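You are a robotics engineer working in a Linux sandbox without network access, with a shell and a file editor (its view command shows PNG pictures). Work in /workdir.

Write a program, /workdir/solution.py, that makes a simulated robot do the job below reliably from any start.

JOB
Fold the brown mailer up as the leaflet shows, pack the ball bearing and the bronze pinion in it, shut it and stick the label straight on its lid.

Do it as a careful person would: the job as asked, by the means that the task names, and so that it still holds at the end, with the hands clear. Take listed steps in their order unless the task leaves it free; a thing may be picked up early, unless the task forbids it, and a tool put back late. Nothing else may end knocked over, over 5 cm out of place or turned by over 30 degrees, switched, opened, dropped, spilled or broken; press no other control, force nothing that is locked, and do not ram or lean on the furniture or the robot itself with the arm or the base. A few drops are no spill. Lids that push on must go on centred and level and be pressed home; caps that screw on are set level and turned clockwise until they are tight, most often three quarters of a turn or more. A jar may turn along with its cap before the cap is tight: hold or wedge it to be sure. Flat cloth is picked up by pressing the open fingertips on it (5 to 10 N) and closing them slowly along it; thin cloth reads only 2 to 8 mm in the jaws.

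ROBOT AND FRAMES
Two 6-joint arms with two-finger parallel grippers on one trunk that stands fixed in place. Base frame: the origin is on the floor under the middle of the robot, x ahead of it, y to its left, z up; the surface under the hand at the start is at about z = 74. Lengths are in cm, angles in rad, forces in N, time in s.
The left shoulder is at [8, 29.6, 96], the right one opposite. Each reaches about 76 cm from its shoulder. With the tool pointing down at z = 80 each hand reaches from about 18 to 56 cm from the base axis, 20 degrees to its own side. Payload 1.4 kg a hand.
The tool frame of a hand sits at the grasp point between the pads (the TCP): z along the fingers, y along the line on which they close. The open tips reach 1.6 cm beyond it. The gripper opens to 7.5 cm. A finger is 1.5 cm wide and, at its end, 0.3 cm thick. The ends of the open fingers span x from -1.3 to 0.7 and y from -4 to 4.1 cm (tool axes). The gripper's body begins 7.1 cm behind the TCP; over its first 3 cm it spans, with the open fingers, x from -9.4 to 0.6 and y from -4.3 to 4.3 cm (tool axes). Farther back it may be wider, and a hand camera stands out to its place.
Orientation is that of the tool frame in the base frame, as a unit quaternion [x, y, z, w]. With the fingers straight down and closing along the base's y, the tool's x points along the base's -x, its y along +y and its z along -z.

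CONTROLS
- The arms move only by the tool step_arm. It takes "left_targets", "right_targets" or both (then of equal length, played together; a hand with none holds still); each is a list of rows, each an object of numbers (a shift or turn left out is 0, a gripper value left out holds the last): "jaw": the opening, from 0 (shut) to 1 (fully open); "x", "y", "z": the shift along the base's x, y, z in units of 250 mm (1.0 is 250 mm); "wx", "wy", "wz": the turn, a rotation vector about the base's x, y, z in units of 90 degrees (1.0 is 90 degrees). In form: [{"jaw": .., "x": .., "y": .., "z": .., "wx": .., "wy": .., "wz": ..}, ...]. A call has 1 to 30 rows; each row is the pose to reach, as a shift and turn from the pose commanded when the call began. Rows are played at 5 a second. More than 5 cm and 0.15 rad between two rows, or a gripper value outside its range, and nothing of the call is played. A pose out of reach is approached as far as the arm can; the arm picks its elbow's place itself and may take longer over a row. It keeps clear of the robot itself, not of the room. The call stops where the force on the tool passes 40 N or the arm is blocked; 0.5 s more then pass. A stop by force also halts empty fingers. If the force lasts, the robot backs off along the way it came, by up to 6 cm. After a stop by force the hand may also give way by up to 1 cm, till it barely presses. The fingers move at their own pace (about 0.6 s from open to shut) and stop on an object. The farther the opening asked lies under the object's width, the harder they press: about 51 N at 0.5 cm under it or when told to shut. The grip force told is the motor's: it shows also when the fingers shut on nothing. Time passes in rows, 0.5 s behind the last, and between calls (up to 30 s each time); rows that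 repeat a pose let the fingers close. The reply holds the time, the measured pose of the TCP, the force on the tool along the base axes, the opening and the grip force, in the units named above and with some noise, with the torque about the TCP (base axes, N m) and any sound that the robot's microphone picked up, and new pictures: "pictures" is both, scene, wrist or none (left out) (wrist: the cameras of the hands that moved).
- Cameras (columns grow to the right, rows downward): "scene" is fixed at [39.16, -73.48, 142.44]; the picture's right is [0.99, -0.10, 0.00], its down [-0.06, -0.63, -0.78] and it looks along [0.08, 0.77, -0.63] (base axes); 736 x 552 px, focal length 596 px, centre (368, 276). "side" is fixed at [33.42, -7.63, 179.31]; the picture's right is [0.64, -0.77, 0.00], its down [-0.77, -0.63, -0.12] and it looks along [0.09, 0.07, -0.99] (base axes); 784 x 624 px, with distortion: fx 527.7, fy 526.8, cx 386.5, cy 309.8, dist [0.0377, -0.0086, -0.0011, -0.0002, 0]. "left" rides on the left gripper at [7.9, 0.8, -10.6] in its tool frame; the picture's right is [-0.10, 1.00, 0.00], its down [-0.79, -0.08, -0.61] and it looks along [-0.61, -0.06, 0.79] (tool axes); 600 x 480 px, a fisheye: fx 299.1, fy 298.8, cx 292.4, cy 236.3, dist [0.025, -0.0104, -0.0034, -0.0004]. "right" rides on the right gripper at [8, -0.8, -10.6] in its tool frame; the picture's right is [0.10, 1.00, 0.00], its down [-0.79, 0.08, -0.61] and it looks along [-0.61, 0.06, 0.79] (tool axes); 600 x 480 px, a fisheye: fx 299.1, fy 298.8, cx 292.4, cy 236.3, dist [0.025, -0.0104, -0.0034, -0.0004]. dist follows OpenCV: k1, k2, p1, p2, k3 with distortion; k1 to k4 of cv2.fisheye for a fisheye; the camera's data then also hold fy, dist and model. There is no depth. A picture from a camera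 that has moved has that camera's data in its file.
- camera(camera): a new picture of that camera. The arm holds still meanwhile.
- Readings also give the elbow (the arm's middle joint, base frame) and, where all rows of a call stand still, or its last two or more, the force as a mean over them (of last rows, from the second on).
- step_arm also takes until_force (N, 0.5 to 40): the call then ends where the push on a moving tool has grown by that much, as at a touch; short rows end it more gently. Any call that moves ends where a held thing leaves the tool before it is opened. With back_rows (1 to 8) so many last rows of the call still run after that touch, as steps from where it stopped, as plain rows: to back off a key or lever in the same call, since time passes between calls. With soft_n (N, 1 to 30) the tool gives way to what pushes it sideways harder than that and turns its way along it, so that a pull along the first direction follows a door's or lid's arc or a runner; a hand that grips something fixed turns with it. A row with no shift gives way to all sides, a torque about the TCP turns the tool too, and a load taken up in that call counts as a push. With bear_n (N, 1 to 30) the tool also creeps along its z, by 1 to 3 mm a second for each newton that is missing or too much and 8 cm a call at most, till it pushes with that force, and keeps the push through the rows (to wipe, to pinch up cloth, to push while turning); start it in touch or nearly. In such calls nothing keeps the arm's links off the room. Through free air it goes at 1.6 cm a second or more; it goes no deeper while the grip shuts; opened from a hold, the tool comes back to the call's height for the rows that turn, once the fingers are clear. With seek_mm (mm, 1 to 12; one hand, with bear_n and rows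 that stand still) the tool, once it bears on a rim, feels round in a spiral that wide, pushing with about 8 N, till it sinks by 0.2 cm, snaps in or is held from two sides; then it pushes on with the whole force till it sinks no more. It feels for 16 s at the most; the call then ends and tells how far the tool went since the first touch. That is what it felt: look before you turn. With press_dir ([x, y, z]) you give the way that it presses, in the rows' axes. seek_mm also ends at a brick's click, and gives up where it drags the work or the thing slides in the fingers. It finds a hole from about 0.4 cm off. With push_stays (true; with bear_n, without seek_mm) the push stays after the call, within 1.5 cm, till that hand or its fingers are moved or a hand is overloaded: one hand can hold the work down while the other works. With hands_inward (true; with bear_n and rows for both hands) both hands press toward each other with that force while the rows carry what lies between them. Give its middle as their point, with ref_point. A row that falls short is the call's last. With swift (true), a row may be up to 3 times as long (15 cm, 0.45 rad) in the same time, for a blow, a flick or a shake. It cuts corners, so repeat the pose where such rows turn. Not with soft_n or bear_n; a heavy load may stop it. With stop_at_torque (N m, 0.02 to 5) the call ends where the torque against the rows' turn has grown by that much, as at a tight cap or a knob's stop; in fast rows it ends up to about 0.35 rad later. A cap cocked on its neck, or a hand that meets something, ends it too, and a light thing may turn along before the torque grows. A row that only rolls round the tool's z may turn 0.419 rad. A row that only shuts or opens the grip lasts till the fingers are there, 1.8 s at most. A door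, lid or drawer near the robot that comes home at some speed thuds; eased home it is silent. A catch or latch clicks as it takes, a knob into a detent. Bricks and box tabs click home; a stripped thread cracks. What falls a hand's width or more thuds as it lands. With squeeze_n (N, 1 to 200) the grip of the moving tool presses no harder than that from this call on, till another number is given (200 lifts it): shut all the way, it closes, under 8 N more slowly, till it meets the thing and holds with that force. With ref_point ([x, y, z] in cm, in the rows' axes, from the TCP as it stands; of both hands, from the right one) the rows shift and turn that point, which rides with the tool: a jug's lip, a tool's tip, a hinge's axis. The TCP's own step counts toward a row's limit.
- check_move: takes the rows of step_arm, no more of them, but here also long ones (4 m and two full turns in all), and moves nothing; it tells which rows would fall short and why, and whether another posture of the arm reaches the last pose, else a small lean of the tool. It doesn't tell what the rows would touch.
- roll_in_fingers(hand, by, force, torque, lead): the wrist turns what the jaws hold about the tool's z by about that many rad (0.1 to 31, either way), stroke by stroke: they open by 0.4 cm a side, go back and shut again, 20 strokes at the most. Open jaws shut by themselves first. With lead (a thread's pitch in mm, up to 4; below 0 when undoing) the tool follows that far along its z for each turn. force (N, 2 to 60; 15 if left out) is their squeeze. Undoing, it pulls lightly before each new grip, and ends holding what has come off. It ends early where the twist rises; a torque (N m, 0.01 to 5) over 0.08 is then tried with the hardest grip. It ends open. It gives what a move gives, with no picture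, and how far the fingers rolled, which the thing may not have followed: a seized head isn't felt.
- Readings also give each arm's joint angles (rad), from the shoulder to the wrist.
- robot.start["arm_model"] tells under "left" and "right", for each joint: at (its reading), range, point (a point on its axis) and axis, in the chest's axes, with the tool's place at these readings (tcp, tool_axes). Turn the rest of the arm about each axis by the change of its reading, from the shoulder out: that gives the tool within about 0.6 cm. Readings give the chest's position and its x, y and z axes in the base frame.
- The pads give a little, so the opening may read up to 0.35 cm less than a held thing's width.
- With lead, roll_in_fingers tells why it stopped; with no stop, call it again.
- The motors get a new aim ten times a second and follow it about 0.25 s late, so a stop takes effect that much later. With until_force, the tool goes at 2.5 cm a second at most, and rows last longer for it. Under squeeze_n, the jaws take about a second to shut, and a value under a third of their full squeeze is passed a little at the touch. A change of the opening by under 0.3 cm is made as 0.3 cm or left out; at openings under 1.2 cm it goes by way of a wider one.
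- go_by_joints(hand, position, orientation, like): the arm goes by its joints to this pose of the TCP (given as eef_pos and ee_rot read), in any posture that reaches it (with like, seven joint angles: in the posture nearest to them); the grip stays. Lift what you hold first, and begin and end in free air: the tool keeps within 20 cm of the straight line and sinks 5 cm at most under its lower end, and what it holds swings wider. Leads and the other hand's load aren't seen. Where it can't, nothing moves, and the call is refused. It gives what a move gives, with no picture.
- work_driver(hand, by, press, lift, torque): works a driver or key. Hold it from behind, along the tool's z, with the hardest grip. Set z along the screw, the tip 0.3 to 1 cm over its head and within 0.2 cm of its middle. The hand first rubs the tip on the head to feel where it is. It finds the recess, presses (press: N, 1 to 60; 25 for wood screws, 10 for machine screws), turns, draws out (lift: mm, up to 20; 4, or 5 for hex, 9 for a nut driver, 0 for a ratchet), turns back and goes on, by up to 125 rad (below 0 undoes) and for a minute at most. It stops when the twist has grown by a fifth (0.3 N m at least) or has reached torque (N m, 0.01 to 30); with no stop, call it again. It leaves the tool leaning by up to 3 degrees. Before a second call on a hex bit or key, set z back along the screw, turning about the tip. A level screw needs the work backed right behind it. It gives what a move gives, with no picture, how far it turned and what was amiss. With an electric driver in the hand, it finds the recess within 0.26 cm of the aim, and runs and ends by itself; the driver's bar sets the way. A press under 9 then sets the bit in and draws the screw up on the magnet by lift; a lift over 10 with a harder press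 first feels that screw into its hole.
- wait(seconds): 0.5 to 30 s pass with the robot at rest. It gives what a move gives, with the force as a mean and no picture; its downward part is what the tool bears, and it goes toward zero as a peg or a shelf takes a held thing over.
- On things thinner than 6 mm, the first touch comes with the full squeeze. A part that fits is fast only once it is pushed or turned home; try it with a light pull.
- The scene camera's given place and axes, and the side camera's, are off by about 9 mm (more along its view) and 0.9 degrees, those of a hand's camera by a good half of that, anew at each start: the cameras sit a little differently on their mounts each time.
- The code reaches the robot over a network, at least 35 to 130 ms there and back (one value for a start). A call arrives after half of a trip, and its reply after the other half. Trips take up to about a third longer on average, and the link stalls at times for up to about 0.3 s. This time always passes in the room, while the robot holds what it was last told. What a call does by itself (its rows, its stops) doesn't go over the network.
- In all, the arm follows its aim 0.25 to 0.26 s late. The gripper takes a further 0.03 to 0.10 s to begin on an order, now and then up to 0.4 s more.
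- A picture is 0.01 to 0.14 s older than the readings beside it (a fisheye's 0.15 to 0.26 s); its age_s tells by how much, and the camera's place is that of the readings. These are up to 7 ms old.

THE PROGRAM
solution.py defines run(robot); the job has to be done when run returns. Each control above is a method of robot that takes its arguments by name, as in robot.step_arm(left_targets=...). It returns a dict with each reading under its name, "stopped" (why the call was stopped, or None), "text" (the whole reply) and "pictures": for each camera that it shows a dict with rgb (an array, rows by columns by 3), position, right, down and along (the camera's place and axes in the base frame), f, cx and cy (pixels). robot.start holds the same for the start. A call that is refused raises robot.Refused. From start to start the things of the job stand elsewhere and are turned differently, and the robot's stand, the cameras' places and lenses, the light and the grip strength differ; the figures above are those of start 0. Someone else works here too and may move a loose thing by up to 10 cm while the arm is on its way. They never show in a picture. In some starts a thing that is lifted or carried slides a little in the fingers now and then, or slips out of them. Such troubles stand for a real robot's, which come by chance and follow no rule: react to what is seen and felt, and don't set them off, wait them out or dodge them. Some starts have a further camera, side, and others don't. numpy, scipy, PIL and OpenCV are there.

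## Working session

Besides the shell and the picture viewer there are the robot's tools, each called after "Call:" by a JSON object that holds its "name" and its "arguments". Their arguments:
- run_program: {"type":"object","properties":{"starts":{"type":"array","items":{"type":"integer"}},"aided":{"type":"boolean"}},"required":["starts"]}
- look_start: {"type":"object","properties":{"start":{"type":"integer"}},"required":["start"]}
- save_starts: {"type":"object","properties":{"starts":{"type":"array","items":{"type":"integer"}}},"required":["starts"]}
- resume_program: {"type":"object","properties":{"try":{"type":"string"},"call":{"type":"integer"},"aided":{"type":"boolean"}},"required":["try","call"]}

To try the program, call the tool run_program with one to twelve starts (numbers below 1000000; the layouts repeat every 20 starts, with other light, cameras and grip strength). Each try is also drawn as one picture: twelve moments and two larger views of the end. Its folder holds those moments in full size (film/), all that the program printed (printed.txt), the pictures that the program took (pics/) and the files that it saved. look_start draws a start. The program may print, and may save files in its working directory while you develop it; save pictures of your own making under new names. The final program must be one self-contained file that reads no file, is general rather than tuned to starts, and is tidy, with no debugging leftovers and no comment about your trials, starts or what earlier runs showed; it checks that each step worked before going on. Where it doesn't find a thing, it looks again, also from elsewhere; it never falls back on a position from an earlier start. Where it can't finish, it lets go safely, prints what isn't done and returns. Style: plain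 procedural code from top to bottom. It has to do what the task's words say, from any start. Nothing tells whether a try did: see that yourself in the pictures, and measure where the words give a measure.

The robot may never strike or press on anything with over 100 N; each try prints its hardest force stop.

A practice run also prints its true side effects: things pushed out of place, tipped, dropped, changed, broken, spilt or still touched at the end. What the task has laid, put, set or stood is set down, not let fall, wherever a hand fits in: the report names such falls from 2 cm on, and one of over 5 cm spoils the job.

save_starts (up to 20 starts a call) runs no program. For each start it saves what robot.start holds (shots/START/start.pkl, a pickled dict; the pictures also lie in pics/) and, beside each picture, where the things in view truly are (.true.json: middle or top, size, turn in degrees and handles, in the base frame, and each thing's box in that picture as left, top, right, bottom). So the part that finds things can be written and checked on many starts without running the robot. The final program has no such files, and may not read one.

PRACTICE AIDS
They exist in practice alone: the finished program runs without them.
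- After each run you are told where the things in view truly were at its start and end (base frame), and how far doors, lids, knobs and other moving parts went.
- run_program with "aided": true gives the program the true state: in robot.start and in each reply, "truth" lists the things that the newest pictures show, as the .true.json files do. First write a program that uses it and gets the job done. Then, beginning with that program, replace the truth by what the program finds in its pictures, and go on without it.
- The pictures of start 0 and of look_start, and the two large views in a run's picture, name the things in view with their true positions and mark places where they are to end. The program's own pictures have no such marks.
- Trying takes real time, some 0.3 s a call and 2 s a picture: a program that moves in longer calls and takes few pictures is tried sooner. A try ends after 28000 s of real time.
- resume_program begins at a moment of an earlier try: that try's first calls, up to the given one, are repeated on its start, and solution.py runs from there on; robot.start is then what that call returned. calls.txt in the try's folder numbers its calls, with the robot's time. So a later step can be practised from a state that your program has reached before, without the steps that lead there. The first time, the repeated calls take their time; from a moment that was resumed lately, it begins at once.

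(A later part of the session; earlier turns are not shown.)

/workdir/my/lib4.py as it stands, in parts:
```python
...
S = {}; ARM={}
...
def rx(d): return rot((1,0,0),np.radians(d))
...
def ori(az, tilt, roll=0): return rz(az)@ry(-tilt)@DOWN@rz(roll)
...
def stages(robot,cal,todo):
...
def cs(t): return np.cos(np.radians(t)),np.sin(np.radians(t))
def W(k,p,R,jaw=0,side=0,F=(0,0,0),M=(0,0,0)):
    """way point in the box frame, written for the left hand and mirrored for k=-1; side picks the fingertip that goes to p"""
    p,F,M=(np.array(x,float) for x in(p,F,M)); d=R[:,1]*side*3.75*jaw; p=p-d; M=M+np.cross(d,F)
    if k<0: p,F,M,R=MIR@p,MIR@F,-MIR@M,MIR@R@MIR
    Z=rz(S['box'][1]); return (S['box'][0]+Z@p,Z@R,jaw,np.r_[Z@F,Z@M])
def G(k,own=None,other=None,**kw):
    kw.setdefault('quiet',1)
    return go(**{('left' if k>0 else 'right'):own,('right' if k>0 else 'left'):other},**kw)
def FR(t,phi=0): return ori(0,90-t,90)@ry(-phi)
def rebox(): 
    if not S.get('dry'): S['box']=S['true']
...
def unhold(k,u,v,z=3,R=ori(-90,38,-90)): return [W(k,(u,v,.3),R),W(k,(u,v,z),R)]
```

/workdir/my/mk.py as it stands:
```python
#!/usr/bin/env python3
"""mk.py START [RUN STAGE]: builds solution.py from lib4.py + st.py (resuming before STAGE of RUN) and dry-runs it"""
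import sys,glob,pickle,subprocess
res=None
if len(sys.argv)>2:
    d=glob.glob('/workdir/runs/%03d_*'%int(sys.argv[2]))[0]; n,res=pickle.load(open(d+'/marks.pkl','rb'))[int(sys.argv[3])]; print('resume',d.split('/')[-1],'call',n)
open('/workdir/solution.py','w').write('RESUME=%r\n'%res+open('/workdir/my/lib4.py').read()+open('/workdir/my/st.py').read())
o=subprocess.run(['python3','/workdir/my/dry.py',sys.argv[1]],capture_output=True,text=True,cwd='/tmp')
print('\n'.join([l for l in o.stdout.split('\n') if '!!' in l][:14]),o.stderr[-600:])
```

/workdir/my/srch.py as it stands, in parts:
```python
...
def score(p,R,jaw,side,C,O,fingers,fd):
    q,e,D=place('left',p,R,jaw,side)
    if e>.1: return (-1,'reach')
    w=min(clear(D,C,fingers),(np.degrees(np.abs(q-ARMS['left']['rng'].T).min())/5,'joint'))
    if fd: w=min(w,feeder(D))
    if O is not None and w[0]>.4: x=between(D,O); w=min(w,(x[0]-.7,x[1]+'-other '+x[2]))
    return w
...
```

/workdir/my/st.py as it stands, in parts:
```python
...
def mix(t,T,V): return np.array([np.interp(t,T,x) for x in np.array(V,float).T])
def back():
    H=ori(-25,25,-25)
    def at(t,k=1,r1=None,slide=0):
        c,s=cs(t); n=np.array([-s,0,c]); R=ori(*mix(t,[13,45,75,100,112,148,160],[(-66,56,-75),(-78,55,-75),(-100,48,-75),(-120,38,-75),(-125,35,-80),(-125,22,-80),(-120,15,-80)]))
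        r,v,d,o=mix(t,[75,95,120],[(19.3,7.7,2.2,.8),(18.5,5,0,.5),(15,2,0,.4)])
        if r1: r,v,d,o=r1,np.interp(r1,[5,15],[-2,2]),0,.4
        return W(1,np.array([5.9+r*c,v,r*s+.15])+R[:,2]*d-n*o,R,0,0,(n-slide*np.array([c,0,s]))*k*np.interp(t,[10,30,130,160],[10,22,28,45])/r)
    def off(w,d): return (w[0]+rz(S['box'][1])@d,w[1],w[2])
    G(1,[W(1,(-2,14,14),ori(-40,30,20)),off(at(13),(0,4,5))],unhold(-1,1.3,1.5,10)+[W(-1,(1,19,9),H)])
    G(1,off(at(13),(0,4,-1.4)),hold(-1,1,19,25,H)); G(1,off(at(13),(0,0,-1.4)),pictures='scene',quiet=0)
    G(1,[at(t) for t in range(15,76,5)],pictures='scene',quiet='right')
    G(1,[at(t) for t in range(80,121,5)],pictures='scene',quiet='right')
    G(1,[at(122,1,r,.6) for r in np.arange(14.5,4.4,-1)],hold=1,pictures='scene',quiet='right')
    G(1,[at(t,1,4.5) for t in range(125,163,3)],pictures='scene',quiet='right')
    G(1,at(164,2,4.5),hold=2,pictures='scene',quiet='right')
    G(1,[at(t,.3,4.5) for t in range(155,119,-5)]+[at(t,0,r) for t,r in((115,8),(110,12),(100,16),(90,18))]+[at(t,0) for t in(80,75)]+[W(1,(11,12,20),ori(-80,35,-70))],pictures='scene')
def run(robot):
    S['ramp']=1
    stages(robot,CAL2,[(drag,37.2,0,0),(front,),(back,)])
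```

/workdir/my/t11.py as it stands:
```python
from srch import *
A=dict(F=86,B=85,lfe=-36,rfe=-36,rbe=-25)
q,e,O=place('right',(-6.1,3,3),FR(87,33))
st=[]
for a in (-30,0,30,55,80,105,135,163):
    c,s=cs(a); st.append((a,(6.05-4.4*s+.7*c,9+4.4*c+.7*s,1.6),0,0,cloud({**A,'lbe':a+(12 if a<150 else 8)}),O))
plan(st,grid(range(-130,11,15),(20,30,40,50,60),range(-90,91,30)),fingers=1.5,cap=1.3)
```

```bash
cd /workdir/my; sed -i 's/    if fd: w=min(w,feeder(D))/    if fd: w=min(w,feeder(D,26,3),feeder(D,21.5,14))/' srch.py; python3 t11.py
```

```text
-30 [ 8.9 12.5  1.6] (-130, 30, -90) 1.1 fm-lbe
0 [ 6.8 13.4  1.6] (-85, 40, -60) 0.8 fm-lbe
30 [ 4.5 13.2  1.6] (-70, 50, -60) 1.3 fm-lbe
55 [ 2.8 12.1  1.6] (-55, 50, -60) 1.6 fm-lbe
80 [ 1.8 10.5  1.6] (-70, 50, -90) 1.7 fp-lo
105 [1.6 8.5 1.6] (-55, 60, -90) 1.5 fp-lo
135 [2.4 6.4 1.6] (-55, 60, -90) 1.5 fp-base
163 [4.1 5.  1.6] (-40, 60, -90) 1.1 cam-F
```

```bash
cd /workdir/my; python3 - <<'E'
s=open('st.py').read()
s=s.replace("G(1,at(164,2,4.5)","G(1,at(164,2.5,4.5)")
i=s.index('def run(robot)')
s=s[:i]+'''PIN=FR(87,38)
def grip(k,z=3,jaw=0,n=0): return W(k,(-6.1,4,z),PIN,jaw,0,(0,0,-n))
def pinch(k):
    G(k,[W(k,(-3,14,12),ori(-10,20,50),.6),grip(k,9,.6)],pictures='scene'); rebox()
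    G(k,grip(k,3,.6)); S['ramp']=0; G(k,grip(k),hold=4); S['ramp']=1; G(k,grip(k,3,0,12),quiet=0)
def unpinch(k):
    G(k,grip(k)); G(k,grip(k,3,.5),hold=3); G(k,[grip(k,9,.5),W(k,(-4,16,14),PIN,.5)],pictures='scene'); rebox()
def leaveflap(): G(-1,unhold(-1,1,19,8,ori(-25,25,-25)))
def backear(k):
    def at(a,f=1,z=1.6):
        c,s=cs(a); R=ori(*mix(a,[-30,0,30,55,80,105,135,163],[(-110,35,-85),(-88,42,-70),(-70,50,-60),(-55,50,-55),(-40,50,-45),(-25,50,-30),(-25,50,-30),(-12,48,-25)]))
        return W(k,(6.05-4.4*s+.5*c,9+4.4*c+.5*s,z),R,0,0,np.array([-c,-s,0])*f*np.interp(a,[-30,30,160],[0,1.2,2]))
    R=ori(-105,30,-85)
    G(k,[W(k,(11,16,12),R),W(k,(11.5,13,1.6),R)]); G(k,[at(a) for a in range(-30,61,10)],pictures='scene',quiet=0)
    G(k,[at(a) for a in range(70,166,10)]+[at(164)],hold=1,pictures='both',quiet=0)
    G(k,[at(a,0) for a in range(150,59,-15)]+[W(k,(1,14,9),ori(-40,35,-20))],pictures='scene')
def frontear(k):
    R=FR(88,35); z=3.2
    def at(u,v,f=(0,0,0)): return W(k,(u,v,z),R,max(0,u+7.0)/7.5,1,f)
    G(k,[W(k,(-10.5,10,9),R),at(-10.5,10)])
    G(k,[at(-9,11,(1,1,0)),at(-7,12,(1.5,0,0)),at(-5,12,(1.5,0,0)),at(-3.3,11.3,(1,-1,0)),at(-2.7,9.5,(0,-1.5,0)),at(-2.7,6,(-.5,-1.5,0))],step=.7,hold=1,pictures='both',quiet=0)
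    G(k,[at(-4.5,6),W(k,(-5.55,6,z),R,.19)],step=.5,hold=3,pictures='both',quiet=0)
    G(k,[at(-4.5,6),at(-2.7,6),at(-2.7,9),at(-2.7,11)],step=1,hold=1); G(k,W(k,(-2.7,11,9),R,.55,1),pictures='scene')
def run(robot):
    S['ramp']=1
    stages(robot,CAL2,[(drag,37.2,0,0),(front,),(back,),(leaveflap,),(pinch,-1),(backear,1),(frontear,1)])
'''
open('st.py','w').write(s)
E
python3 mk.py 2 28 2
```

```text
resume 028_start2 call 15
 
```

Call:
{"name": "resume_program", "arguments": {"try": "028_start2", "call": 15, "aided": true}}

```text
start 2: the program ran to its end; ended at 108 s after 23 calls; force stops 0; side effects: rp box front is still touched; picture: runs/030_start2/film.png
truly, at the start (base frame, cm): brown mailer middle [43.0, -0.7, 74.1], turned -83.0 degrees; ball bearing middle [45.4, 35.4, 76.0], turned -93.0 degrees; brown mailer inside top [43.4, -0.7, 74.3], turned -83.0 degrees; bronze pinion middle [55.4, 35.0, 76.0], turned -93.0 degrees; label middle [47.3, -33.3, 81.5], turned -70.0 degrees; brown mailer right front ear middle [35.6, -13.3, 74.1], turned to -0.0 degrees (shut 90.0, open 0.0); brown mailer front wall middle [34.1, -1.8, 74.1], turned to 0.0 degrees (shut 90.0, open 0.0); brown mailer right outer wall middle [44.4, -13.0, 74.1], turned to -0.0 degrees (shut 90.0, open 0.0); brown mailer right wall top middle [44.8, -16.4, 74.1], turned to 0.0 degrees (shut 90.0, open 0.0); brown mailer right inner wall middle [45.2, -19.7, 74.1], turned to 0.0 degrees (shut 90.0, open 0.0); brown mailer left front ear middle [32.9, 9.8, 74.1], turned to -0.0 degrees (shut 90.0, open 0.0); brown mailer right back ear middle [53.1, -11.2, 74.1], turned to 0.0 degrees (shut 90.0, open 0.0); brown mailer back wall middle [51.9, 0.3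, 74.1], turned to -0.0 degrees (shut 90.0, open 0.0); brown mailer left outer wall middle [41.5, 11.6, 74.1], turned to -0.0 degrees (shut 90.0, open 0.0); label feeder middle [51.5, -31.7, 77.7], turned -70.0 degrees; brown mailer left wall top middle [41.1, 15.0, 74.1], turned to 0.0 degrees (shut 90.0, open 0.0)
truly, at the end (base frame, cm): brown mailer middle [36.9, 0.0, 74.2], turned -89.0 degrees; ball bearing middle [45.4, 35.4, 76.0], turned -93.0 degrees; brown mailer inside top [37.3, 0.0, 74.3], turned -89.0 degrees; bronze pinion middle [55.4, 35.0, 76.0], turned -93.0 degrees; label middle [47.3, -33.3, 81.5], turned -70.0 degrees; brown mailer front wall middle [30.9, -0.1, 77.2], turned to 86.9 degrees (shut 90.0, open 0.0); brown mailer right front ear middle [29.4, -11.2, 77.0], turned to -37.5 degrees (shut 90.0, open 0.0); brown mailer left front ear middle [33.3, 9.1, 77.2], turned to 85.8 degrees (shut 90.0, open 0.0); brown mailer right outer wall middle [37.1, -12.4, 74.2], turned to 0.0 degrees (shut 90.0, open 0.0); brown mailer left outer wall middle [36.7, 12.4, 74.2], turned to 0.1 degrees (shut 90.0, open 0.0); brown mailer left wall top middle [36.7, 15.8, 74.2], turned to 0.0 degrees (shut 90.0, open 0.0); brown mailer left back ear middle [41.3, 9.3, 77.8], turned to 84.1 degrees (shut 90.0, open 0.0); brown mailer right wall top middle [37.2, -15.8, 74.2], turned to 0.0 degrees (shut 90.0, open 0.0); brown mailer left inner wall middle [36.6, 19.1, 74.2], turned to 0.0 degrees (shut 90.0, open 0.0); brown mailer back wall middle [44.0, 0.1, 77.0], turned to 68.3 degrees (shut 90.0, open 0.0); brown mailer right back ear middle [44.6, -11.4, 76.6], turned to -12.9 degrees (shut 90.0, open 0.0)
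truly, parts that move: brown mailer right front ear turns from 90 (shut) to 0 (open) degrees: -0 at the start, -37.5 to -0 on the way, -37.5 at the end; brown mailer front wall turns from 90 (shut) to 0 (open) degrees: 0 at the start, 0 to 87.2 on the way, 86.9 at the end; brown mailer right outer wall turns from 90 (shut) to 0 (open) degrees: -0 at the start, -0.4 to 0.7 on the way, 0 at the end; brown mailer right wall top turns from 90 (shut) to 0 (open) degrees: 0 at the start, -0.2 to 1.4 on the way, 0 at the end; brown mailer right inner wall turns from 90 (shut) to 0 (open) degrees: 0 at the start, 0 to 1.5 on the way, 0.3 at the end; brown mailer left front ear turns from 90 (shut) to 0 (open) degrees: -0 at the start, -37.5 to 161.9 on the way, 85.8 at the end; brown mailer right back ear turns from 90 (shut) to 0 (open) degrees: 0 at the start, -27.7 to 0 on the way, -12.9 at the end; brown mailer back wall turns from 90 (shut) to 0 (open) degrees: -0 at the start, -0 to 149.2 on the way, 68.3 at the end
== 2 back @ 15
18 l [25.6  6.   1.1] got [25.4  5.9  1.1] F [-4.9, 0.9, 1.1]
   TRUE [36.9, 0.1, 74.2] 1 t0 LID=-1 rfe=-38 B=17 
19 l [11.4  6.1 17.1] got [11.3  6.  17. ] F [8.1, -0.7, 1.0]
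   TRUE [36.9, 0.0, 75.0] 1 t3 ri=2 rt=1 ro=1 LID=9 rfe=-38 B=68 
20 l [-1.3  2.  13.3] got [-1.9  2.2 13.2] F [4.1, 0.1, 1.5]
   TRUE [36.9, 0.1, 74.1] 1 t0 LID=9 rfe=-38 F=87 B=117 
21 l [ 3.9 -2.   4.2] got [ 1.9 -1.1  3.7] F [-2.0, 2.4, 3.9]
   TRUE [36.9, 0.1, 74.1] 1 t0 B=136 LID=2 rbe=-2 F=87 rfe=-38 lbe=-2 
22 l [ 1.8 -2.   2. ] got [ 1.4 -1.2  3. ] F [4.7, 0.8, 12.0]
   TRUE [36.9, 0.1, 74.1] 1 t0 B=144 LID=2 F=87 rbe=-15 rfe=-38 lbe=-15 
23 l [ 1.7 -2.   1.8] got [ 0.8 -1.   2.1] F [6.3, -0.1, 22.5]
   TRUE [36.9, 0.1, 74.1] 1 t0 B=149 LID=2 F=87 rbe=-28 rfe=-38 lbe=-28 
   TRUE [36.9, 0.1, 74.2] 2 t0 rbe=-13 rfe=-38 LID=1 lbe=-13 
== 3 leaveflap @ 24
== 4 pinch -1 @ 25
   TRUE [36.9, 0.1, 74.2] 2 t0 F=87 rfe=-38 LID=1 B=84 rbe=-13 lfe=-38 
29 r [-6.1 -4.   3. ] got [-6.4 -4.5  2.6] F [-1.0, -1.9, 13.1] 0.21
== 5 backear 1 @ 29
31 l [ 2.5 11.6  1.6] got [ 2.3 11.4  1.7] F [2.5, 0.6, -1.1]
   TRUE [36.8, 0.1, 74.2] 2 t0 lbe=67 F=87 rfe=-38 lfe=-38 B=87 
32 l [4.4 4.9 1.6] got [5.1 4.4 2.2] F [-1.7, 1.8, 1.9]
   TRUE [36.8, 0.1, 74.1] 2 t0 lbe=163 F=87 B=68 rfe=-38 LID=1 lfe=-38 
   TRUE [36.8, 0.1, 74.1] 2 t0 F=87 rfe=-38 lbe=84 lfe=-38 B=68 
== 6 frontear 1 @ 33
35 l [-4.8  6.   3.1] got [-5.1  5.7  3.2] F [-0.5, 2.0, 0.7] 4.37
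   TRUE [36.9, 0.0, 74.2] 1 t0 lfe=144 F=87 rfe=-38 lbe=84 B=68 rbe=-13 
36 l [-5.5  6.   3.2] got [-5.2  5.8  3.3] F [0.6, 0.1, -0.5] 1.47
   TRUE [36.9, 0.0, 74.2] 1 t0 lfe=162 F=87 rfe=-38 lbe=84 B=68 rbe=-13 
   TRUE [36.9, 0.0, 74.2] 1 t0 F=87 rfe=-38 lfe=86 lbe=84 B=68 rbe=-13
```

```bash
cd /workdir/my
python3 - <<'E'
s=open('st.py').read()
i=s.index('def run(robot)')
s=s[:i]+'''def test():
    R=ori(-115,38,-75)
    def at(t): c,s=cs(t); return W(1,(5.9+9*c+.4*s,5,9*s-.4*c),R,0,0,np.array([-s,0,c])*np.interp(t,[70,100],[0,1.3]))
    G(1,[W(1,(0,22,14),ori(-70,30,-30)),W(1,(17,20,14),R),W(1,(14,5,14),R),at(55)])
    for top in (80,95,115):
        G(1,[at(t) for t in range(60,top+1,5)],hold=1,pictures='scene'); G(1,[at(t) for t in range(top,59,-5)],hold=1,pictures='scene')
def run(robot):
    S['ramp']=1
    stages(robot,CAL2,[(drag,37.2,0,0),(front,),(back,),(leaveflap,),(pinch,-1),(backear,1),(frontear,1),(test,)])
'''
open('st.py','w').write(s)
E
python3 mk.py 2 30 7
```

```text
resume 030_start2 call 38
!! IK left [17. 20. 14.] 8.7 [  2.  76.   9.  85.  55. -41.]
!! IK left [14.  5. 14.] 4.2 [ 17.  77.   9.  85.  52. -21.]
!! IK left [11.39  5.    7.14] 2.4 [ 18.  79.  19.  85.  52. -21.] 
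```

Call:
{"name": "resume_program", "arguments": {"try": "030_start2", "call": 38, "aided": true}}

```text
start 2: the program ran to its end; ended at 129 s after 7 calls; force stops 0; side effects: rp box front is still touched; picture: runs/031_start2/film.png
truly, at the start (base frame, cm): brown mailer middle [43.0, -0.7, 74.1], turned -83.0 degrees; ball bearing middle [45.4, 35.4, 76.0], turned -93.0 degrees; brown mailer inside top [43.4, -0.7, 74.3], turned -83.0 degrees; bronze pinion middle [55.4, 35.0, 76.0], turned -93.0 degrees; label middle [47.3, -33.3, 81.5], turned -70.0 degrees; brown mailer right front ear middle [35.6, -13.3, 74.1], turned to -0.0 degrees (shut 90.0, open 0.0); brown mailer front wall middle [34.1, -1.8, 74.1], turned to 0.0 degrees (shut 90.0, open 0.0); brown mailer right outer wall middle [44.4, -13.0, 74.1], turned to -0.0 degrees (shut 90.0, open 0.0); brown mailer right wall top middle [44.8, -16.4, 74.1], turned to 0.0 degrees (shut 90.0, open 0.0); brown mailer right inner wall middle [45.2, -19.7, 74.1], turned to 0.0 degrees (shut 90.0, open 0.0); brown mailer left front ear middle [32.9, 9.8, 74.1], turned to -0.0 degrees (shut 90.0, open 0.0); brown mailer right back ear middle [53.1, -11.2, 74.1], turned to 0.0 degrees (shut 90.0, open 0.0); brown mailer back wall middle [51.9, 0.3, 74.1], turned to -0.0 degrees (shut 90.0, open 0.0); brown mailer left outer wall middle [41.5, 11.6, 74.1], turned to -0.0 degrees (shut 90.0, open 0.0); label feeder middle [51.5, -31.7, 77.7], turned -70.0 degrees; brown mailer left wall top middle [41.1, 15.0, 74.1], turned to 0.0 degrees (shut 90.0, open 0.0)
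truly, at the end (base frame, cm): brown mailer middle [36.8, 0.1, 74.2], turned -88.0 degrees; ball bearing middle [45.4, 35.4, 76.0], turned -93.0 degrees; brown mailer inside top [37.2, 0.1, 74.3], turned -88.0 degrees; bronze pinion middle [55.4, 35.0, 76.0], turned -93.0 degrees; label middle [47.3, -33.3, 81.5], turned -70.0 degrees; brown mailer front wall middle [30.7, -0.1, 77.2], turned to 87.1 degrees (shut 90.0, open 0.0); brown mailer right front ear middle [29.5, -11.2, 77.0], turned to -37.5 degrees (shut 90.0, open 0.0); brown mailer left lid wing middle [43.4, 10.7, 86.0], turned to 0.0 degrees (shut 90.0, open 0.0); brown mailer lid middle [43.7, 0.3, 86.0], turned to 1.4 degrees (shut 90.0, open 0.0); brown mailer back wall middle [43.0, 0.3, 77.2], turned to 84.3 degrees (shut 90.0, open 0.0); brown mailer right outer wall middle [37.1, -12.3, 74.2], turned to 0.8 degrees (shut 90.0, open 0.0); brown mailer left back ear middle [40.1, 9.5, 77.3], turned to 84.1 degrees (shut 90.0, open 0.0); brown mailer right wall top middle [37.2, -15.7, 74.2], turned to 0.0 degrees (shut 90.0, open 0.0); brown mailer tuck flap middle [44.4, 0.3, 94.3], turned to -0.9 degrees (shut 90.0, open 0.0); brown mailer right back ear middle [43.9, -11.3, 77.0], turned to -12.9 degrees (shut 90.0, open 0.0); brown mailer left front ear middle [33.1, 9.2, 77.2], turned to 85.8 degrees (shut 90.0, open 0.0)
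truly, parts that move: brown mailer right front ear turns from 90 (shut) to 0 (open) degrees: -0 at the start, -37.5 to -0 on the way, -37.5 at the end; brown mailer front wall turns from 90 (shut) to 0 (open) degrees: 0 at the start, 0 to 92.3 on the way, 87.1 at the end; brown mailer right outer wall turns from 90 (shut) to 0 (open) degrees: -0 at the start, -0.4 to 1.1 on the way, 0.8 at the end; brown mailer right wall top turns from 90 (shut) to 0 (open) degrees: 0 at the start, -0.2 to 1.4 on the way, 0 at the end; brown mailer right inner wall turns from 90 (shut) to 0 (open) degrees: 0 at the start, 0 to 1.5 on the way, 0.3 at the end; brown mailer left front ear turns from 90 (shut) to 0 (open) degrees: -0 at the start, -37.5 to 161.9 on the way, 85.8 at the end; brown mailer right back ear turns from 90 (shut) to 0 (open) degrees: 0 at the start, -27.7 to 0 on the way, -12.9 at the end; brown mailer back wall turns from 90 (shut) to 0 (open) degrees: -0 at the start, -0 to 149.2 on the way, 84.3 at the end
== 7 test @ 38
!! IK left [17. 20. 14.] 8.7 [  2.  76.   9.  85.  55. -41.]
!! IK left [14.  5. 14.] 4.2 [ 17.  77.   9.  85.  52. -21.]
!! IK left [11.39  5.    7.14] 2.4 [ 18.  79.  19.  85.  52. -21.]
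   TRUE [36.9, 0.0, 74.1] 1 t0 F=87 rfe=-38 LID=-4 tuck=-12 lbe=84 B=84 rbe=-13 lfe=86 
   TRUE [36.9, 0.0, 74.2] 1 t0 F=87 rfe=-38 LID=-1 lbe=84 B=76 tuck=-1 rbe=-13 lfe=86 
   TRUE [36.9, 0.0, 74.3] 1 t2 F=89 rfe=-38 LID=3 lbe=84 B=92 tuck=-1 lfe=86 rbe=-13 
   TRUE [36.9, 0.0, 74.1] 1 t0 F=87 rfe=-38 LID=1 B=84 lbe=84 tuck=-1 rbe=-13 lfe=86 
   TRUE [36.8, 0.1, 74.7] 1 t5 F=92 rfe=-38 LID=6 lbe=84 B=92 ro=1 lfe=86 tuck=-1 lo=1 
   TRUE [36.8, 0.1, 74.2] 2 t0 F=87 rfe=-38 LID=1 B=84 ro=1 lbe=84 tuck=-1 rbe=-13 lfe=86
```

```bash
cd /workdir/my
python3 - <<'E'
s=open('st.py').read()
i=s.index('def run(robot)')
s=s[:i]+'''def wall(k,u=-1.5):
    def R(lean): return rx(-lean)@ori(0,25,0)
    def rise(t,f=1):
        c,s=cs(t); lean=45; r,d,o=mix(t,[45,75],[(12.7,2,.9),(11,0,.45)]); n=np.array([0,-s,c])
        return W(k,np.array([u,9.33+r*c,.14+r*s])+R(lean)[:,2]*d-n*o,R(lean),0,0,n*f*np.interp(t,[0,90],[8,19])/r)
    def roll(t):
        c,s=cs(t); h=np.array([u,9.33-.67*cs(t/2)[1],6.25+.67*cs(t/2)[0]]); n=np.array([0,-c,-s]); r=np.interp(t,[100,160],[4.5,3.8])
        p=h+r*np.array([0,-s,c])-.25*n; lean=np.interp(t,[0,60,110,155],[45,30,22,0]); w=(np.interp(t,[70,100],[10.6,9.5])-p[1])/cs(lean)[0]
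        F=mix(t,[0,30,60,90,120,150,180],[(0,-3,0),(0,-3,-1.7),(0,-2.2,-3.2),(0,-1.5,-4),(0,-2,-3.3),(0,-3.5,-2),(0,-4,0)])
        return W(k,p,R(lean),max(0,w)/7.5,-1,F)
    up=W(-k,(-6.1,4,4.8),rx(-7)@PIN)
    G(k,[W(k,(u,24,12),R(30)),W(k,(u,25,1.2),R(45))],up); G(k,W(k,(u,20.3,1),R(45)),pictures='scene',quiet=0)
    G(k,[rise(t) for t in (12,15,20)],[grip(-k),grip(-k,3,0,10),W(-k,(-5.9,4,3),FR(91,38),0,0,(0,0,-18))],pictures='scene')
    G(k,[rise(t) for t in range(25,91,5)],hold=1,pictures='scene',quiet=0)
    G(k,[roll(t) for t in range(0,91,6)],hold=1,pictures='both',quiet=0)
    G(k,[roll(t) for t in range(95,141,5)],hold=1,pictures='both',quiet=0)
    G(k,[roll(t) for t in range(145,171,5)],hold=1,pictures='both',quiet=0)
    G(k,W(k,(u,9,2.7),R(0),0,0,(0,-3,0)),hold=5,pictures='both',quiet=0)
    G(k,W(k,(u,9,2.7),R(0),.4),hold=3); G(k,W(k,(u,9,10),R(0),.4),pictures='both')
def run(robot):
    S['ramp']=1
    stages(robot,CAL2,[(drag,37.2,0,0),(front,),(back,),(leaveflap,),(pinch,-1),(backear,1),(frontear,1),(test,),(away,),(wall,1)])
def away(): G(1,[W(1,(12,16,10),ori(-90,38,-75)),W(1,(4,22,12),ori(-70,38,-45))]); rebox()
'''
open('st.py','w').write(s)
E
python3 mk.py 2 31 8
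```

```text
resume 031_start2 call 45
 
```

Call:
{"name": "resume_program", "arguments": {"try": "031_start2", "call": 45, "aided": true}}

```text
start 2: the program ran to its end; ended at 153 s after 11 calls; force stops 0; side effects: rp box front is still touched; picture: runs/032_start2/film.png
truly, at the start (base frame, cm): brown mailer middle [43.0, -0.7, 74.1], turned -83.0 degrees; ball bearing middle [45.4, 35.4, 76.0], turned -93.0 degrees; brown mailer inside top [43.4, -0.7, 74.3], turned -83.0 degrees; bronze pinion middle [55.4, 35.0, 76.0], turned -93.0 degrees; label middle [47.3, -33.3, 81.5], turned -70.0 degrees; brown mailer right front ear middle [35.6, -13.3, 74.1], turned to -0.0 degrees (shut 90.0, open 0.0); brown mailer front wall middle [34.1, -1.8, 74.1], turned to 0.0 degrees (shut 90.0, open 0.0); brown mailer right outer wall middle [44.4, -13.0, 74.1], turned to -0.0 degrees (shut 90.0, open 0.0); brown mailer right wall top middle [44.8, -16.4, 74.1], turned to 0.0 degrees (shut 90.0, open 0.0); brown mailer right inner wall middle [45.2, -19.7, 74.1], turned to 0.0 degrees (shut 90.0, open 0.0); brown mailer left front ear middle [32.9, 9.8, 74.1], turned to -0.0 degrees (shut 90.0, open 0.0); brown mailer right back ear middle [53.1, -11.2, 74.1], turned to 0.0 degrees (shut 90.0, open 0.0); brown mailer back wall middle [51.9, 0.3, 74.1], turned to -0.0 degrees (shut 90.0, open 0.0); brown mailer left outer wall middle [41.5, 11.6, 74.1], turned to -0.0 degrees (shut 90.0, open 0.0); label feeder middle [51.5, -31.7, 77.7], turned -70.0 degrees; brown mailer left wall top middle [41.1, 15.0, 74.1], turned to 0.0 degrees (shut 90.0, open 0.0)
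truly, at the end (base frame, cm): brown mailer middle [37.0, -0.2, 74.2], turned -89.0 degrees; ball bearing middle [45.4, 35.4, 76.0], turned -93.0 degrees; brown mailer inside top [37.4, -0.2, 74.3], turned -89.0 degrees; bronze pinion middle [55.4, 35.0, 76.0], turned -93.0 degrees; label middle [47.3, -33.3, 81.5], turned -70.0 degrees; brown mailer left inner wall middle [36.9, 10.4, 81.1], turned to 59.9 degrees (shut 90.0, open 0.0); brown mailer front wall middle [31.2, -0.3, 77.2], turned to 91.4 degrees (shut 90.0, open 0.0); brown mailer right front ear middle [29.7, -11.4, 77.1], turned to -37.5 degrees (shut 90.0, open 0.0); brown mailer left wall top middle [36.9, 12.9, 79.3], turned to 37.8 degrees (shut 90.0, open 0.0); brown mailer left front ear middle [33.7, 8.8, 77.0], turned to 87.9 degrees (shut 90.0, open 0.0); brown mailer left outer wall middle [36.9, 11.0, 76.5], turned to 51.2 degrees (shut 90.0, open 0.0); brown mailer right outer wall middle [37.1, -12.6, 74.2], turned to 0.7 degrees (shut 90.0, open 0.0); brown mailer left lid wing middle [44.2, 10.3, 86.0], turned to 0.0 degrees (shut 90.0, open 0.0); brown mailer left back ear middle [40.6, 9.1, 77.4], turned to 84.2 degrees (shut 90.0, open 0.0); brown mailer right wall top middle [37.1, -16.0, 74.2], turned to 1.2 degrees (shut 90.0, open 0.0); brown mailer back wall middle [43.3, -0.2, 77.2], turned to 82.7 degrees (shut 90.0, open 0.0)
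truly, parts that move: brown mailer right front ear turns from 90 (shut) to 0 (open) degrees: -0 at the start, -37.5 to -0 on the way, -37.5 at the end; brown mailer front wall turns from 90 (shut) to 0 (open) degrees: 0 at the start, 0 to 92.3 on the way, 91.4 at the end; brown mailer right outer wall turns from 90 (shut) to 0 (open) degrees: -0 at the start, -0 to 3.6 on the way, 0.7 at the end; brown mailer right wall top turns from 90 (shut) to 0 (open) degrees: 0 at the start, 0 to 1.2 on the way, 1.2 at the end; brown mailer right inner wall turns from 90 (shut) to 0 (open) degrees: 0 at the start, 0 to 0.9 on the way, 0.9 at the end; brown mailer left front ear turns from 90 (shut) to 0 (open) degrees: -0 at the start, -0 to 89.7 on the way, 87.9 at the end; brown mailer right back ear turns from 90 (shut) to 0 (open) degrees: 0 at the start, -12.9 to 0 on the way, -12.5 at the end; brown mailer back wall turns from 90 (shut) to 0 (open) degrees: -0 at the start, -0 to 92.3 on the way, 82.7 at the end
== 8 away @ 45
== 9 wall 1 @ 46
48 l [-1.5 20.3  1. ] got [-1.4 20.9  0.7] F [0.5, 3.9, 1.3]
   TRUE [36.7, -0.4, 75.6] 1 t6 F=84 rfe=-38 lo=2 ro=4 rt=1 lfe=86 B=83 rbe=-13 lbe=84 
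   TRUE [37.0, -0.2, 74.2] 1 t0 li=8 F=91 rfe=-38 lt=9 lo=14 ro=1 lfe=86 rt=1 lbe=84 B=82 rbe=-12 
50 l [-1.5  9.8 11.1] got [-1.3  9.3 11.8] F [0.3, 1.5, 0.4]
   TRUE [37.0, -0.2, 74.2] 1 t0 li=7 F=91 rfe=-38 lt=8 lfe=89 lo=85 ro=1 lbe=88 rt=1 B=82 
51 l [-1.5  7.1  5.7] got [-2.1  6.9  5.4] F [-1.4, 1.4, 2.2] 6.07
   TRUE [37.0, -0.2, 74.1] 1 t0 lt=63 li=27 lfe=90 lo=90 F=91 rfe=-38 lbe=90 ro=1 rt=1 B=82 
52 l [-1.5  7.7  3.3] got [-2.1  7.2  3.2] F [-2.6, 4.7, 2.1] 3.59
   TRUE [37.0, -0.2, 74.1] 1 t0 lfe=90 li=71 lt=68 lo=90 F=91 rfe=-38 lbe=90 ro=1 B=83 rt=1 
53 l [-1.5  8.6  2.6] got [-2.1  8.   2.8] F [-1.1, 1.7, 3.7] 1.72
   TRUE [37.0, -0.2, 74.1] 1 t0 lfe=90 li=100 lo=90 lt=68 F=91 rfe=-38 lbe=90 ro=1 rt=1 B=83 
54 l [-1.5  9.   2.7] got [-2.1  8.3  2.8] F [0.0, -1.4, 1.9] 0.86
   TRUE [37.0, -0.2, 74.1] 1 t0 lfe=90 li=113 lo=90 lt=67 F=91 rfe=-38 lbe=90 ro=1 rt=1 B=83 
   TRUE [37.0, -0.2, 74.2] 1 t0 li=60 F=91 rfe=-38 lt=38 lfe=88 lo=51 ro=1 lbe=84 rt=1 B=83
```

```bash
cd /workdir/my
python3 - <<'E'
s=open('st.py').read()
s=s.replace("""    G(k,W(k,(u,9,2.7),R(0),0,0,(0,-3,0)),hold=5,pictures='both',quiet=0)
    G(k,W(k,(u,9,2.7),R(0),.4),hold=3); G(k,W(k,(u,9,10),R(0),.4),pictures='both')
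""","""def click(k,u=-1.5):
    R=ori(0,25,0)
    G(k,W(k,(u,9,3),R,0,0,(0,-2,0)),hold=6,pictures='both',quiet=0,squeeze_n=15)
    for n in (12,28): G(k,W(k,(u,9,2.7),R,0,0,(0,-1,-n)),hold=2,pictures='scene',quiet=0)
    G(k,W(k,(u,9,2.7),R,0),hold=2,pictures='scene',quiet=0,squeeze_n=200)
    G(k,W(k,(u,9,2.7),R,.3),hold=3,pictures='both',quiet=0)
""")
s=s.replace("(wall,1)]","(wall,1),(click,1)]")
s=s.replace("hold=1,pictures='both',quiet=0)\n    G(k,[roll(t) for t in range(95,141,5)],hold=1,pictures='both',quiet=0)","hold=1)\n    G(k,[roll(t) for t in range(95,141,5)],hold=1)")
open('st.py','w').write(s)
E
python3 mk.py 2 32 9
```

```text
resume 032_start2 call 46
!! call 56 left platform 0.0 4 cam
!! call 57 left platform 0.6 0 cam 
```

Call:
{"name": "resume_program", "arguments": {"try": "032_start2", "call": 46, "aided": true}}

```text
start 2: the program ran to its end; ended at 154 s after 10 calls; force stops 0; side effects: rp box front is still touched; rp box left side is still touched; rp box left inner is still touched; picture: runs/033_start2/film.png
truly, at the start (base frame, cm): brown mailer middle [43.0, -0.7, 74.1], turned -83.0 degrees; ball bearing middle [45.4, 35.4, 76.0], turned -93.0 degrees; brown mailer inside top [43.4, -0.7, 74.3], turned -83.0 degrees; bronze pinion middle [55.4, 35.0, 76.0], turned -93.0 degrees; label middle [47.3, -33.3, 81.5], turned -70.0 degrees; brown mailer right front ear middle [35.6, -13.3, 74.1], turned to -0.0 degrees (shut 90.0, open 0.0); brown mailer front wall middle [34.1, -1.8, 74.1], turned to 0.0 degrees (shut 90.0, open 0.0); brown mailer right outer wall middle [44.4, -13.0, 74.1], turned to -0.0 degrees (shut 90.0, open 0.0); brown mailer right wall top middle [44.8, -16.4, 74.1], turned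 to 0.0 degrees (shut 90.0, open 0.0); brown mailer right inner wall middle [45.2, -19.7, 74.1], turned to 0.0 degrees (shut 90.0, open 0.0); brown mailer left front ear middle [32.9, 9.8, 74.1], turned to -0.0 degrees (shut 90.0, open 0.0); brown mailer right back ear middle [53.1, -11.2, 74.1], turned to 0.0 degrees (shut 90.0, open 0.0); brown mailer back wall middle [51.9, 0.3, 74.1], turned to -0.0 degrees (shut 90.0, open 0.0); brown mailer left outer wall middle [41.5, 11.6, 74.1], turned to -0.0 degrees (shut 90.0, open 0.0); label feeder middle [51.5, -31.7, 77.7], turned -70.0 degrees; brown mailer left wall top middle [41.1, 15.0, 74.1], turned to 0.0 degrees (shut 90.0, open 0.0)
truly, at the end (base frame, cm): brown mailer middle [37.0, -0.2, 74.1], turned -90.0 degrees; ball bearing middle [45.4, 35.4, 76.0], turned -93.0 degrees; brown mailer inside top [37.4, -0.2, 74.3], turned -90.0 degrees; bronze pinion middle [55.4, 35.0, 76.0], turned -93.0 degrees; label middle [47.3, -33.3, 81.5], turned -70.0 degrees; brown mailer left front ear middle [33.7, 8.8, 77.0], turned to 89.6 degrees (shut 90.0, open 0.0); brown mailer left inner wall middle [36.9, 8.5, 77.5], turned to 112.2 degrees (shut 90.0, open 0.0); brown mailer left outer wall middle [36.9, 9.1, 77.2], turned to 90.0 degrees (shut 90.0, open 0.0); brown mailer left wall top middle [36.9, 8.8, 80.4], turned to 67.7 degrees (shut 90.0, open 0.0); brown mailer front wall middle [31.2, -0.3, 77.2], turned to 91.4 degrees (shut 90.0, open 0.0); brown mailer right front ear middle [29.6, -11.3, 77.1], turned to -37.5 degrees (shut 90.0, open 0.0); brown mailer left back ear middle [40.6, 8.8, 77.4], turned to 89.6 degrees (shut 90.0, open 0.0); brown mailer right outer wall middle [37.1, -12.6, 74.2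], turned to 0.7 degrees (shut 90.0, open 0.0); brown mailer right wall top middle [37.1, -16.0, 74.2], turned to 1.0 degrees (shut 90.0, open 0.0); brown mailer left lid wing middle [44.2, 10.3, 86.0], turned to 0.0 degrees (shut 90.0, open 0.0); brown mailer back wall middle [43.3, -0.2, 77.2], turned to 82.8 degrees (shut 90.0, open 0.0)
truly, parts that move: brown mailer right front ear turns from 90 (shut) to 0 (open) degrees: -0 at the start, -37.5 to -0 on the way, -37.5 at the end; brown mailer front wall turns from 90 (shut) to 0 (open) degrees: 0 at the start, 0 to 91.5 on the way, 91.4 at the end; brown mailer right outer wall turns from 90 (shut) to 0 (open) degrees: -0 at the start, -0 to 3.6 on the way, 0.7 at the end; brown mailer right wall top turns from 90 (shut) to 0 (open) degrees: 0 at the start, 0 to 1 on the way, 1 at the end; brown mailer right inner wall turns from 90 (shut) to 0 (open) degrees: 0 at the start, 0 to 0.8 on the way, 0.8 at the end; brown mailer left front ear turns from 90 (shut) to 0 (open) degrees: -0 at the start, -0 to 89.6 on the way, 89.6 at the end; brown mailer right back ear turns from 90 (shut) to 0 (open) degrees: 0 at the start, -12.9 to 0 on the way, -12.6 at the end; brown mailer back wall turns from 90 (shut) to 0 (open) degrees: -0 at the start, -0 to 84.3 on the way, 82.8 at the end
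== 9 wall 1 @ 46
48 l [-1.5 20.3  1. ] got [-1.4 20.9  0.8] F [0.2, 4.5, 2.7]
   TRUE [36.6, -0.5, 75.5] 1 t6 F=84 rfe=-38 lo=2 ro=4 rt=1 lfe=86 B=83 rbe=-13 lbe=84 
   TRUE [37.0, -0.2, 74.2] 0 t0 li=8 F=91 rfe=-38 lt=8 lo=14 ro=1 lfe=86 rt=1 lbe=84 B=82 rbe=-13 
50 l [-1.5  9.8 11.1] got [-1.5  9.5 11.5] F [-1.5, 2.7, 1.0]
   TRUE [37.0, -0.2, 74.2] 0 t0 li=7 F=91 rfe=-38 lt=7 lfe=89 lo=84 ro=1 lbe=88 rt=1 B=82 
53 l [-1.5  8.6  2.6] got [-2.   7.9  2.8] F [-1.1, -0.3, 3.8] 1.78
   TRUE [37.0, -0.2, 74.1] 0 t0 lfe=90 li=99 lo=90 lt=68 F=91 rfe=-38 lbe=90 ro=1 rt=1 B=83 
== 10 click 1 @ 53
54 l [-1.5  9.   3. ] got [-2.   8.4  2.8] F [1.2, -2.2, -2.0] 0.86
   TRUE [37.0, -0.2, 74.1] 0 t0 lfe=90 li=112 lo=90 lt=68 F=91 rfe=-38 lbe=90 ro=1 rt=1 B=83 
55 l [-1.5  9.   2.7] got [-2.3  8.5  2.5] F [-0.1, -2.5, 13.0] 0.86
   TRUE [37.0, -0.2, 74.1] 0 t0 lfe=90 li=112 lo=90 lt=68 F=91 rfe=-38 lbe=90 ro=1 rt=1 B=83 
["left hand out of reach, approached as far as the arm can: row 2 (row 2: the arm would meet the robot's body; short by 1.0 cm and 0.035 rad)"]
```

```bash
cd /workdir/my; python3 - <<'E'
s=open('st.py').read()
i=s.index('def click'); j=s.index('def run(robot)')
s=s[:i]+'''def click(k,u=-1.5):
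    R=ori(0,25,0); Q=ori(-110,42,-85)
    G(k,W(k,(u,9,3),R,.17,0,(0,0,0)),hold=3,pictures='scene',quiet=0)
    unpinch(-k)
    G(-k,[W(-k,(4,19,14),ori(-70,35,-30)),W(-k,(11,16,9),Q),W(-k,(9.5,9.5,4.5),Q)])
    G(-k,W(-k,(6.2,9.5,4.5),Q,0,0,(-1.5,0,-1)),step=.5,hold=2,pictures='scene',quiet=0)
    G(k,W(k,(u,9,3),R,0),hold=6,pictures='both',quiet=0,squeeze_n=15)
    G(k,W(k,(u,9,2.7),R,0,0,(0,0,-14)),hold=2,pictures='scene',quiet=0)
    G(k,W(k,(u,9,2.7),R,0),hold=3,pictures='scene',quiet=0,squeeze_n=200)
    G(k,W(k,(u,9,2.7),R,.3),hold=3,pictures='both',quiet=0)
'''+s[j:]
open('st.py','w').write(s)
E
python3 mk.py 2 33 10
```

```text
resume 033_start2 call 53
!! IK right [ 11. -16.   9.] 8.1 [  6.  75.  24.  85.  50. -26.]
!! call 61 left platform 2.1 2 cam 
```

```bash
cd /workdir/my; sed -i 's/W(-k,(11,16,9),Q),W(-k,(9.5,9.5,4.5),Q)/W(-k,(10,17,7),ori(-90,40,-70)),W(-k,(9.5,13,4.5),ori(-100,42,-80)),W(-k,(9,9.5,4.5),Q)/; s/Q=ori(-110,42,-85)/Q=ori(-105,45,-85)/; s/(0,0,-14)/(0,0,-12)/' st.py; python3 mk.py 2 33 10
```

```text
resume 033_start2 call 53
 
```

Call:
{"name": "resume_program", "arguments": {"try": "033_start2", "call": 53, "aided": true}}

```text
start 2: the program ran to its end; ended at 150 s after 1 calls; force stops 0; side effects: rp box front is still touched; rp box left side is still touched; rp box left inner is still touched; picture: runs/034_start2/film.png
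truly, at the start (base frame, cm): brown mailer middle [43.0, -0.7, 74.1], turned -83.0 degrees; ball bearing middle [45.4, 35.4, 76.0], turned -93.0 degrees; brown mailer inside top [43.4, -0.7, 74.3], turned -83.0 degrees; bronze pinion middle [55.4, 35.0, 76.0], turned -93.0 degrees; label middle [47.3, -33.3, 81.5], turned -70.0 degrees; brown mailer right front ear middle [35.6, -13.3, 74.1], turned to -0.0 degrees (shut 90.0, open 0.0); brown mailer front wall middle [34.1, -1.8, 74.1], turned to 0.0 degrees (shut 90.0, open 0.0); brown mailer right outer wall middle [44.4, -13.0, 74.1], turned to -0.0 degrees (shut 90.0, open 0.0); brown mailer right wall top middle [44.8, -16.4, 74.1], turned to 0.0 degrees (shut 90.0, open 0.0); brown mailer right inner wall middle [45.2, -19.7, 74.1], turned to 0.0 degrees (shut 90.0, open 0.0); brown mailer left front ear middle [32.9, 9.8, 74.1], turned to -0.0 degrees (shut 90.0, open 0.0); brown mailer right back ear middle [53.1, -11.2, 74.1], turned to 0.0 degrees (shut 90.0, open 0.0); brown mailer back wall middle [51.9, 0.3, 74.1], turned to -0.0 degrees (shut 90.0, open 0.0); brown mailer left outer wall middle [41.5, 11.6, 74.1], turned to -0.0 degrees (shut 90.0, open 0.0); label feeder middle [51.5, -31.7, 77.7], turned -70.0 degrees; brown mailer left wall top middle [41.1, 15.0, 74.1], turned to 0.0 degrees (shut 90.0, open 0.0)
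truly, at the end (base frame, cm): brown mailer middle [37.0, -0.2, 74.1], turned -90.0 degrees; ball bearing middle [45.4, 35.4, 76.0], turned -93.0 degrees; brown mailer inside top [37.4, -0.2, 74.3], turned -90.0 degrees; bronze pinion middle [55.4, 35.0, 76.0], turned -93.0 degrees; label middle [47.3, -33.3, 81.5], turned -70.0 degrees; brown mailer left front ear middle [33.7, 8.8, 77.0], turned to 89.6 degrees (shut 90.0, open 0.0); brown mailer left inner wall middle [36.9, 8.3, 77.5], turned to 107.7 degrees (shut 90.0, open 0.0); brown mailer left outer wall middle [36.9, 9.1, 77.2], turned to 89.7 degrees (shut 90.0, open 0.0); brown mailer left wall top middle [36.9, 8.8, 80.4], turned to 67.6 degrees (shut 90.0, open 0.0); brown mailer front wall middle [31.2, -0.3, 77.2], turned to 91.4 degrees (shut 90.0, open 0.0); brown mailer right front ear middle [29.7, -11.3, 77.1], turned to -37.5 degrees (shut 90.0, open 0.0); brown mailer left back ear middle [40.6, 8.8, 77.4], turned to 89.5 degrees (shut 90.0, open 0.0); brown mailer right outer wall middle [37.1, -12.6, 74.2], turned to 0.7 degrees (shut 90.0, open 0.0); brown mailer right wall top middle [37.1, -16.0, 74.2], turned to 1.0 degrees (shut 90.0, open 0.0); brown mailer left lid wing middle [44.2, 10.3, 86.0], turned to 0.0 degrees (shut 90.0, open 0.0); brown mailer back wall middle [43.3, -0.2, 77.2], turned to 82.8 degrees (shut 90.0, open 0.0)
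truly, parts that move: brown mailer right front ear turns from 90 (shut) to 0 (open) degrees: -0 at the start, -37.5 to -0 on the way, -37.5 at the end; brown mailer front wall turns from 90 (shut) to 0 (open) degrees: 0 at the start, 0 to 91.5 on the way, 91.4 at the end; brown mailer right outer wall turns from 90 (shut) to 0 (open) degrees: -0 at the start, -0 to 3.6 on the way, 0.7 at the end; brown mailer right wall top turns from 90 (shut) to 0 (open) degrees: 0 at the start, 0 to 1 on the way, 1 at the end; brown mailer right inner wall turns from 90 (shut) to 0 (open) degrees: 0 at the start, 0 to 0.8 on the way, 0.8 at the end; brown mailer left front ear turns from 90 (shut) to 0 (open) degrees: -0 at the start, -0 to 89.6 on the way, 89.6 at the end; brown mailer right back ear turns from 90 (shut) to 0 (open) degrees: 0 at the start, -12.9 to 0 on the way, -12.6 at the end; brown mailer back wall turns from 90 (shut) to 0 (open) degrees: -0 at the start, -0 to 84.3 on the way, 82.8 at the end
== 10 click 1 @ 53
['stopped: stopped in row 3 (left hand): the held thing left the tool; the commanded pose is now the measured one', 'stopped in row 3 (left hand): the held thing left the tool; the commanded pose is now the measured one']
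```

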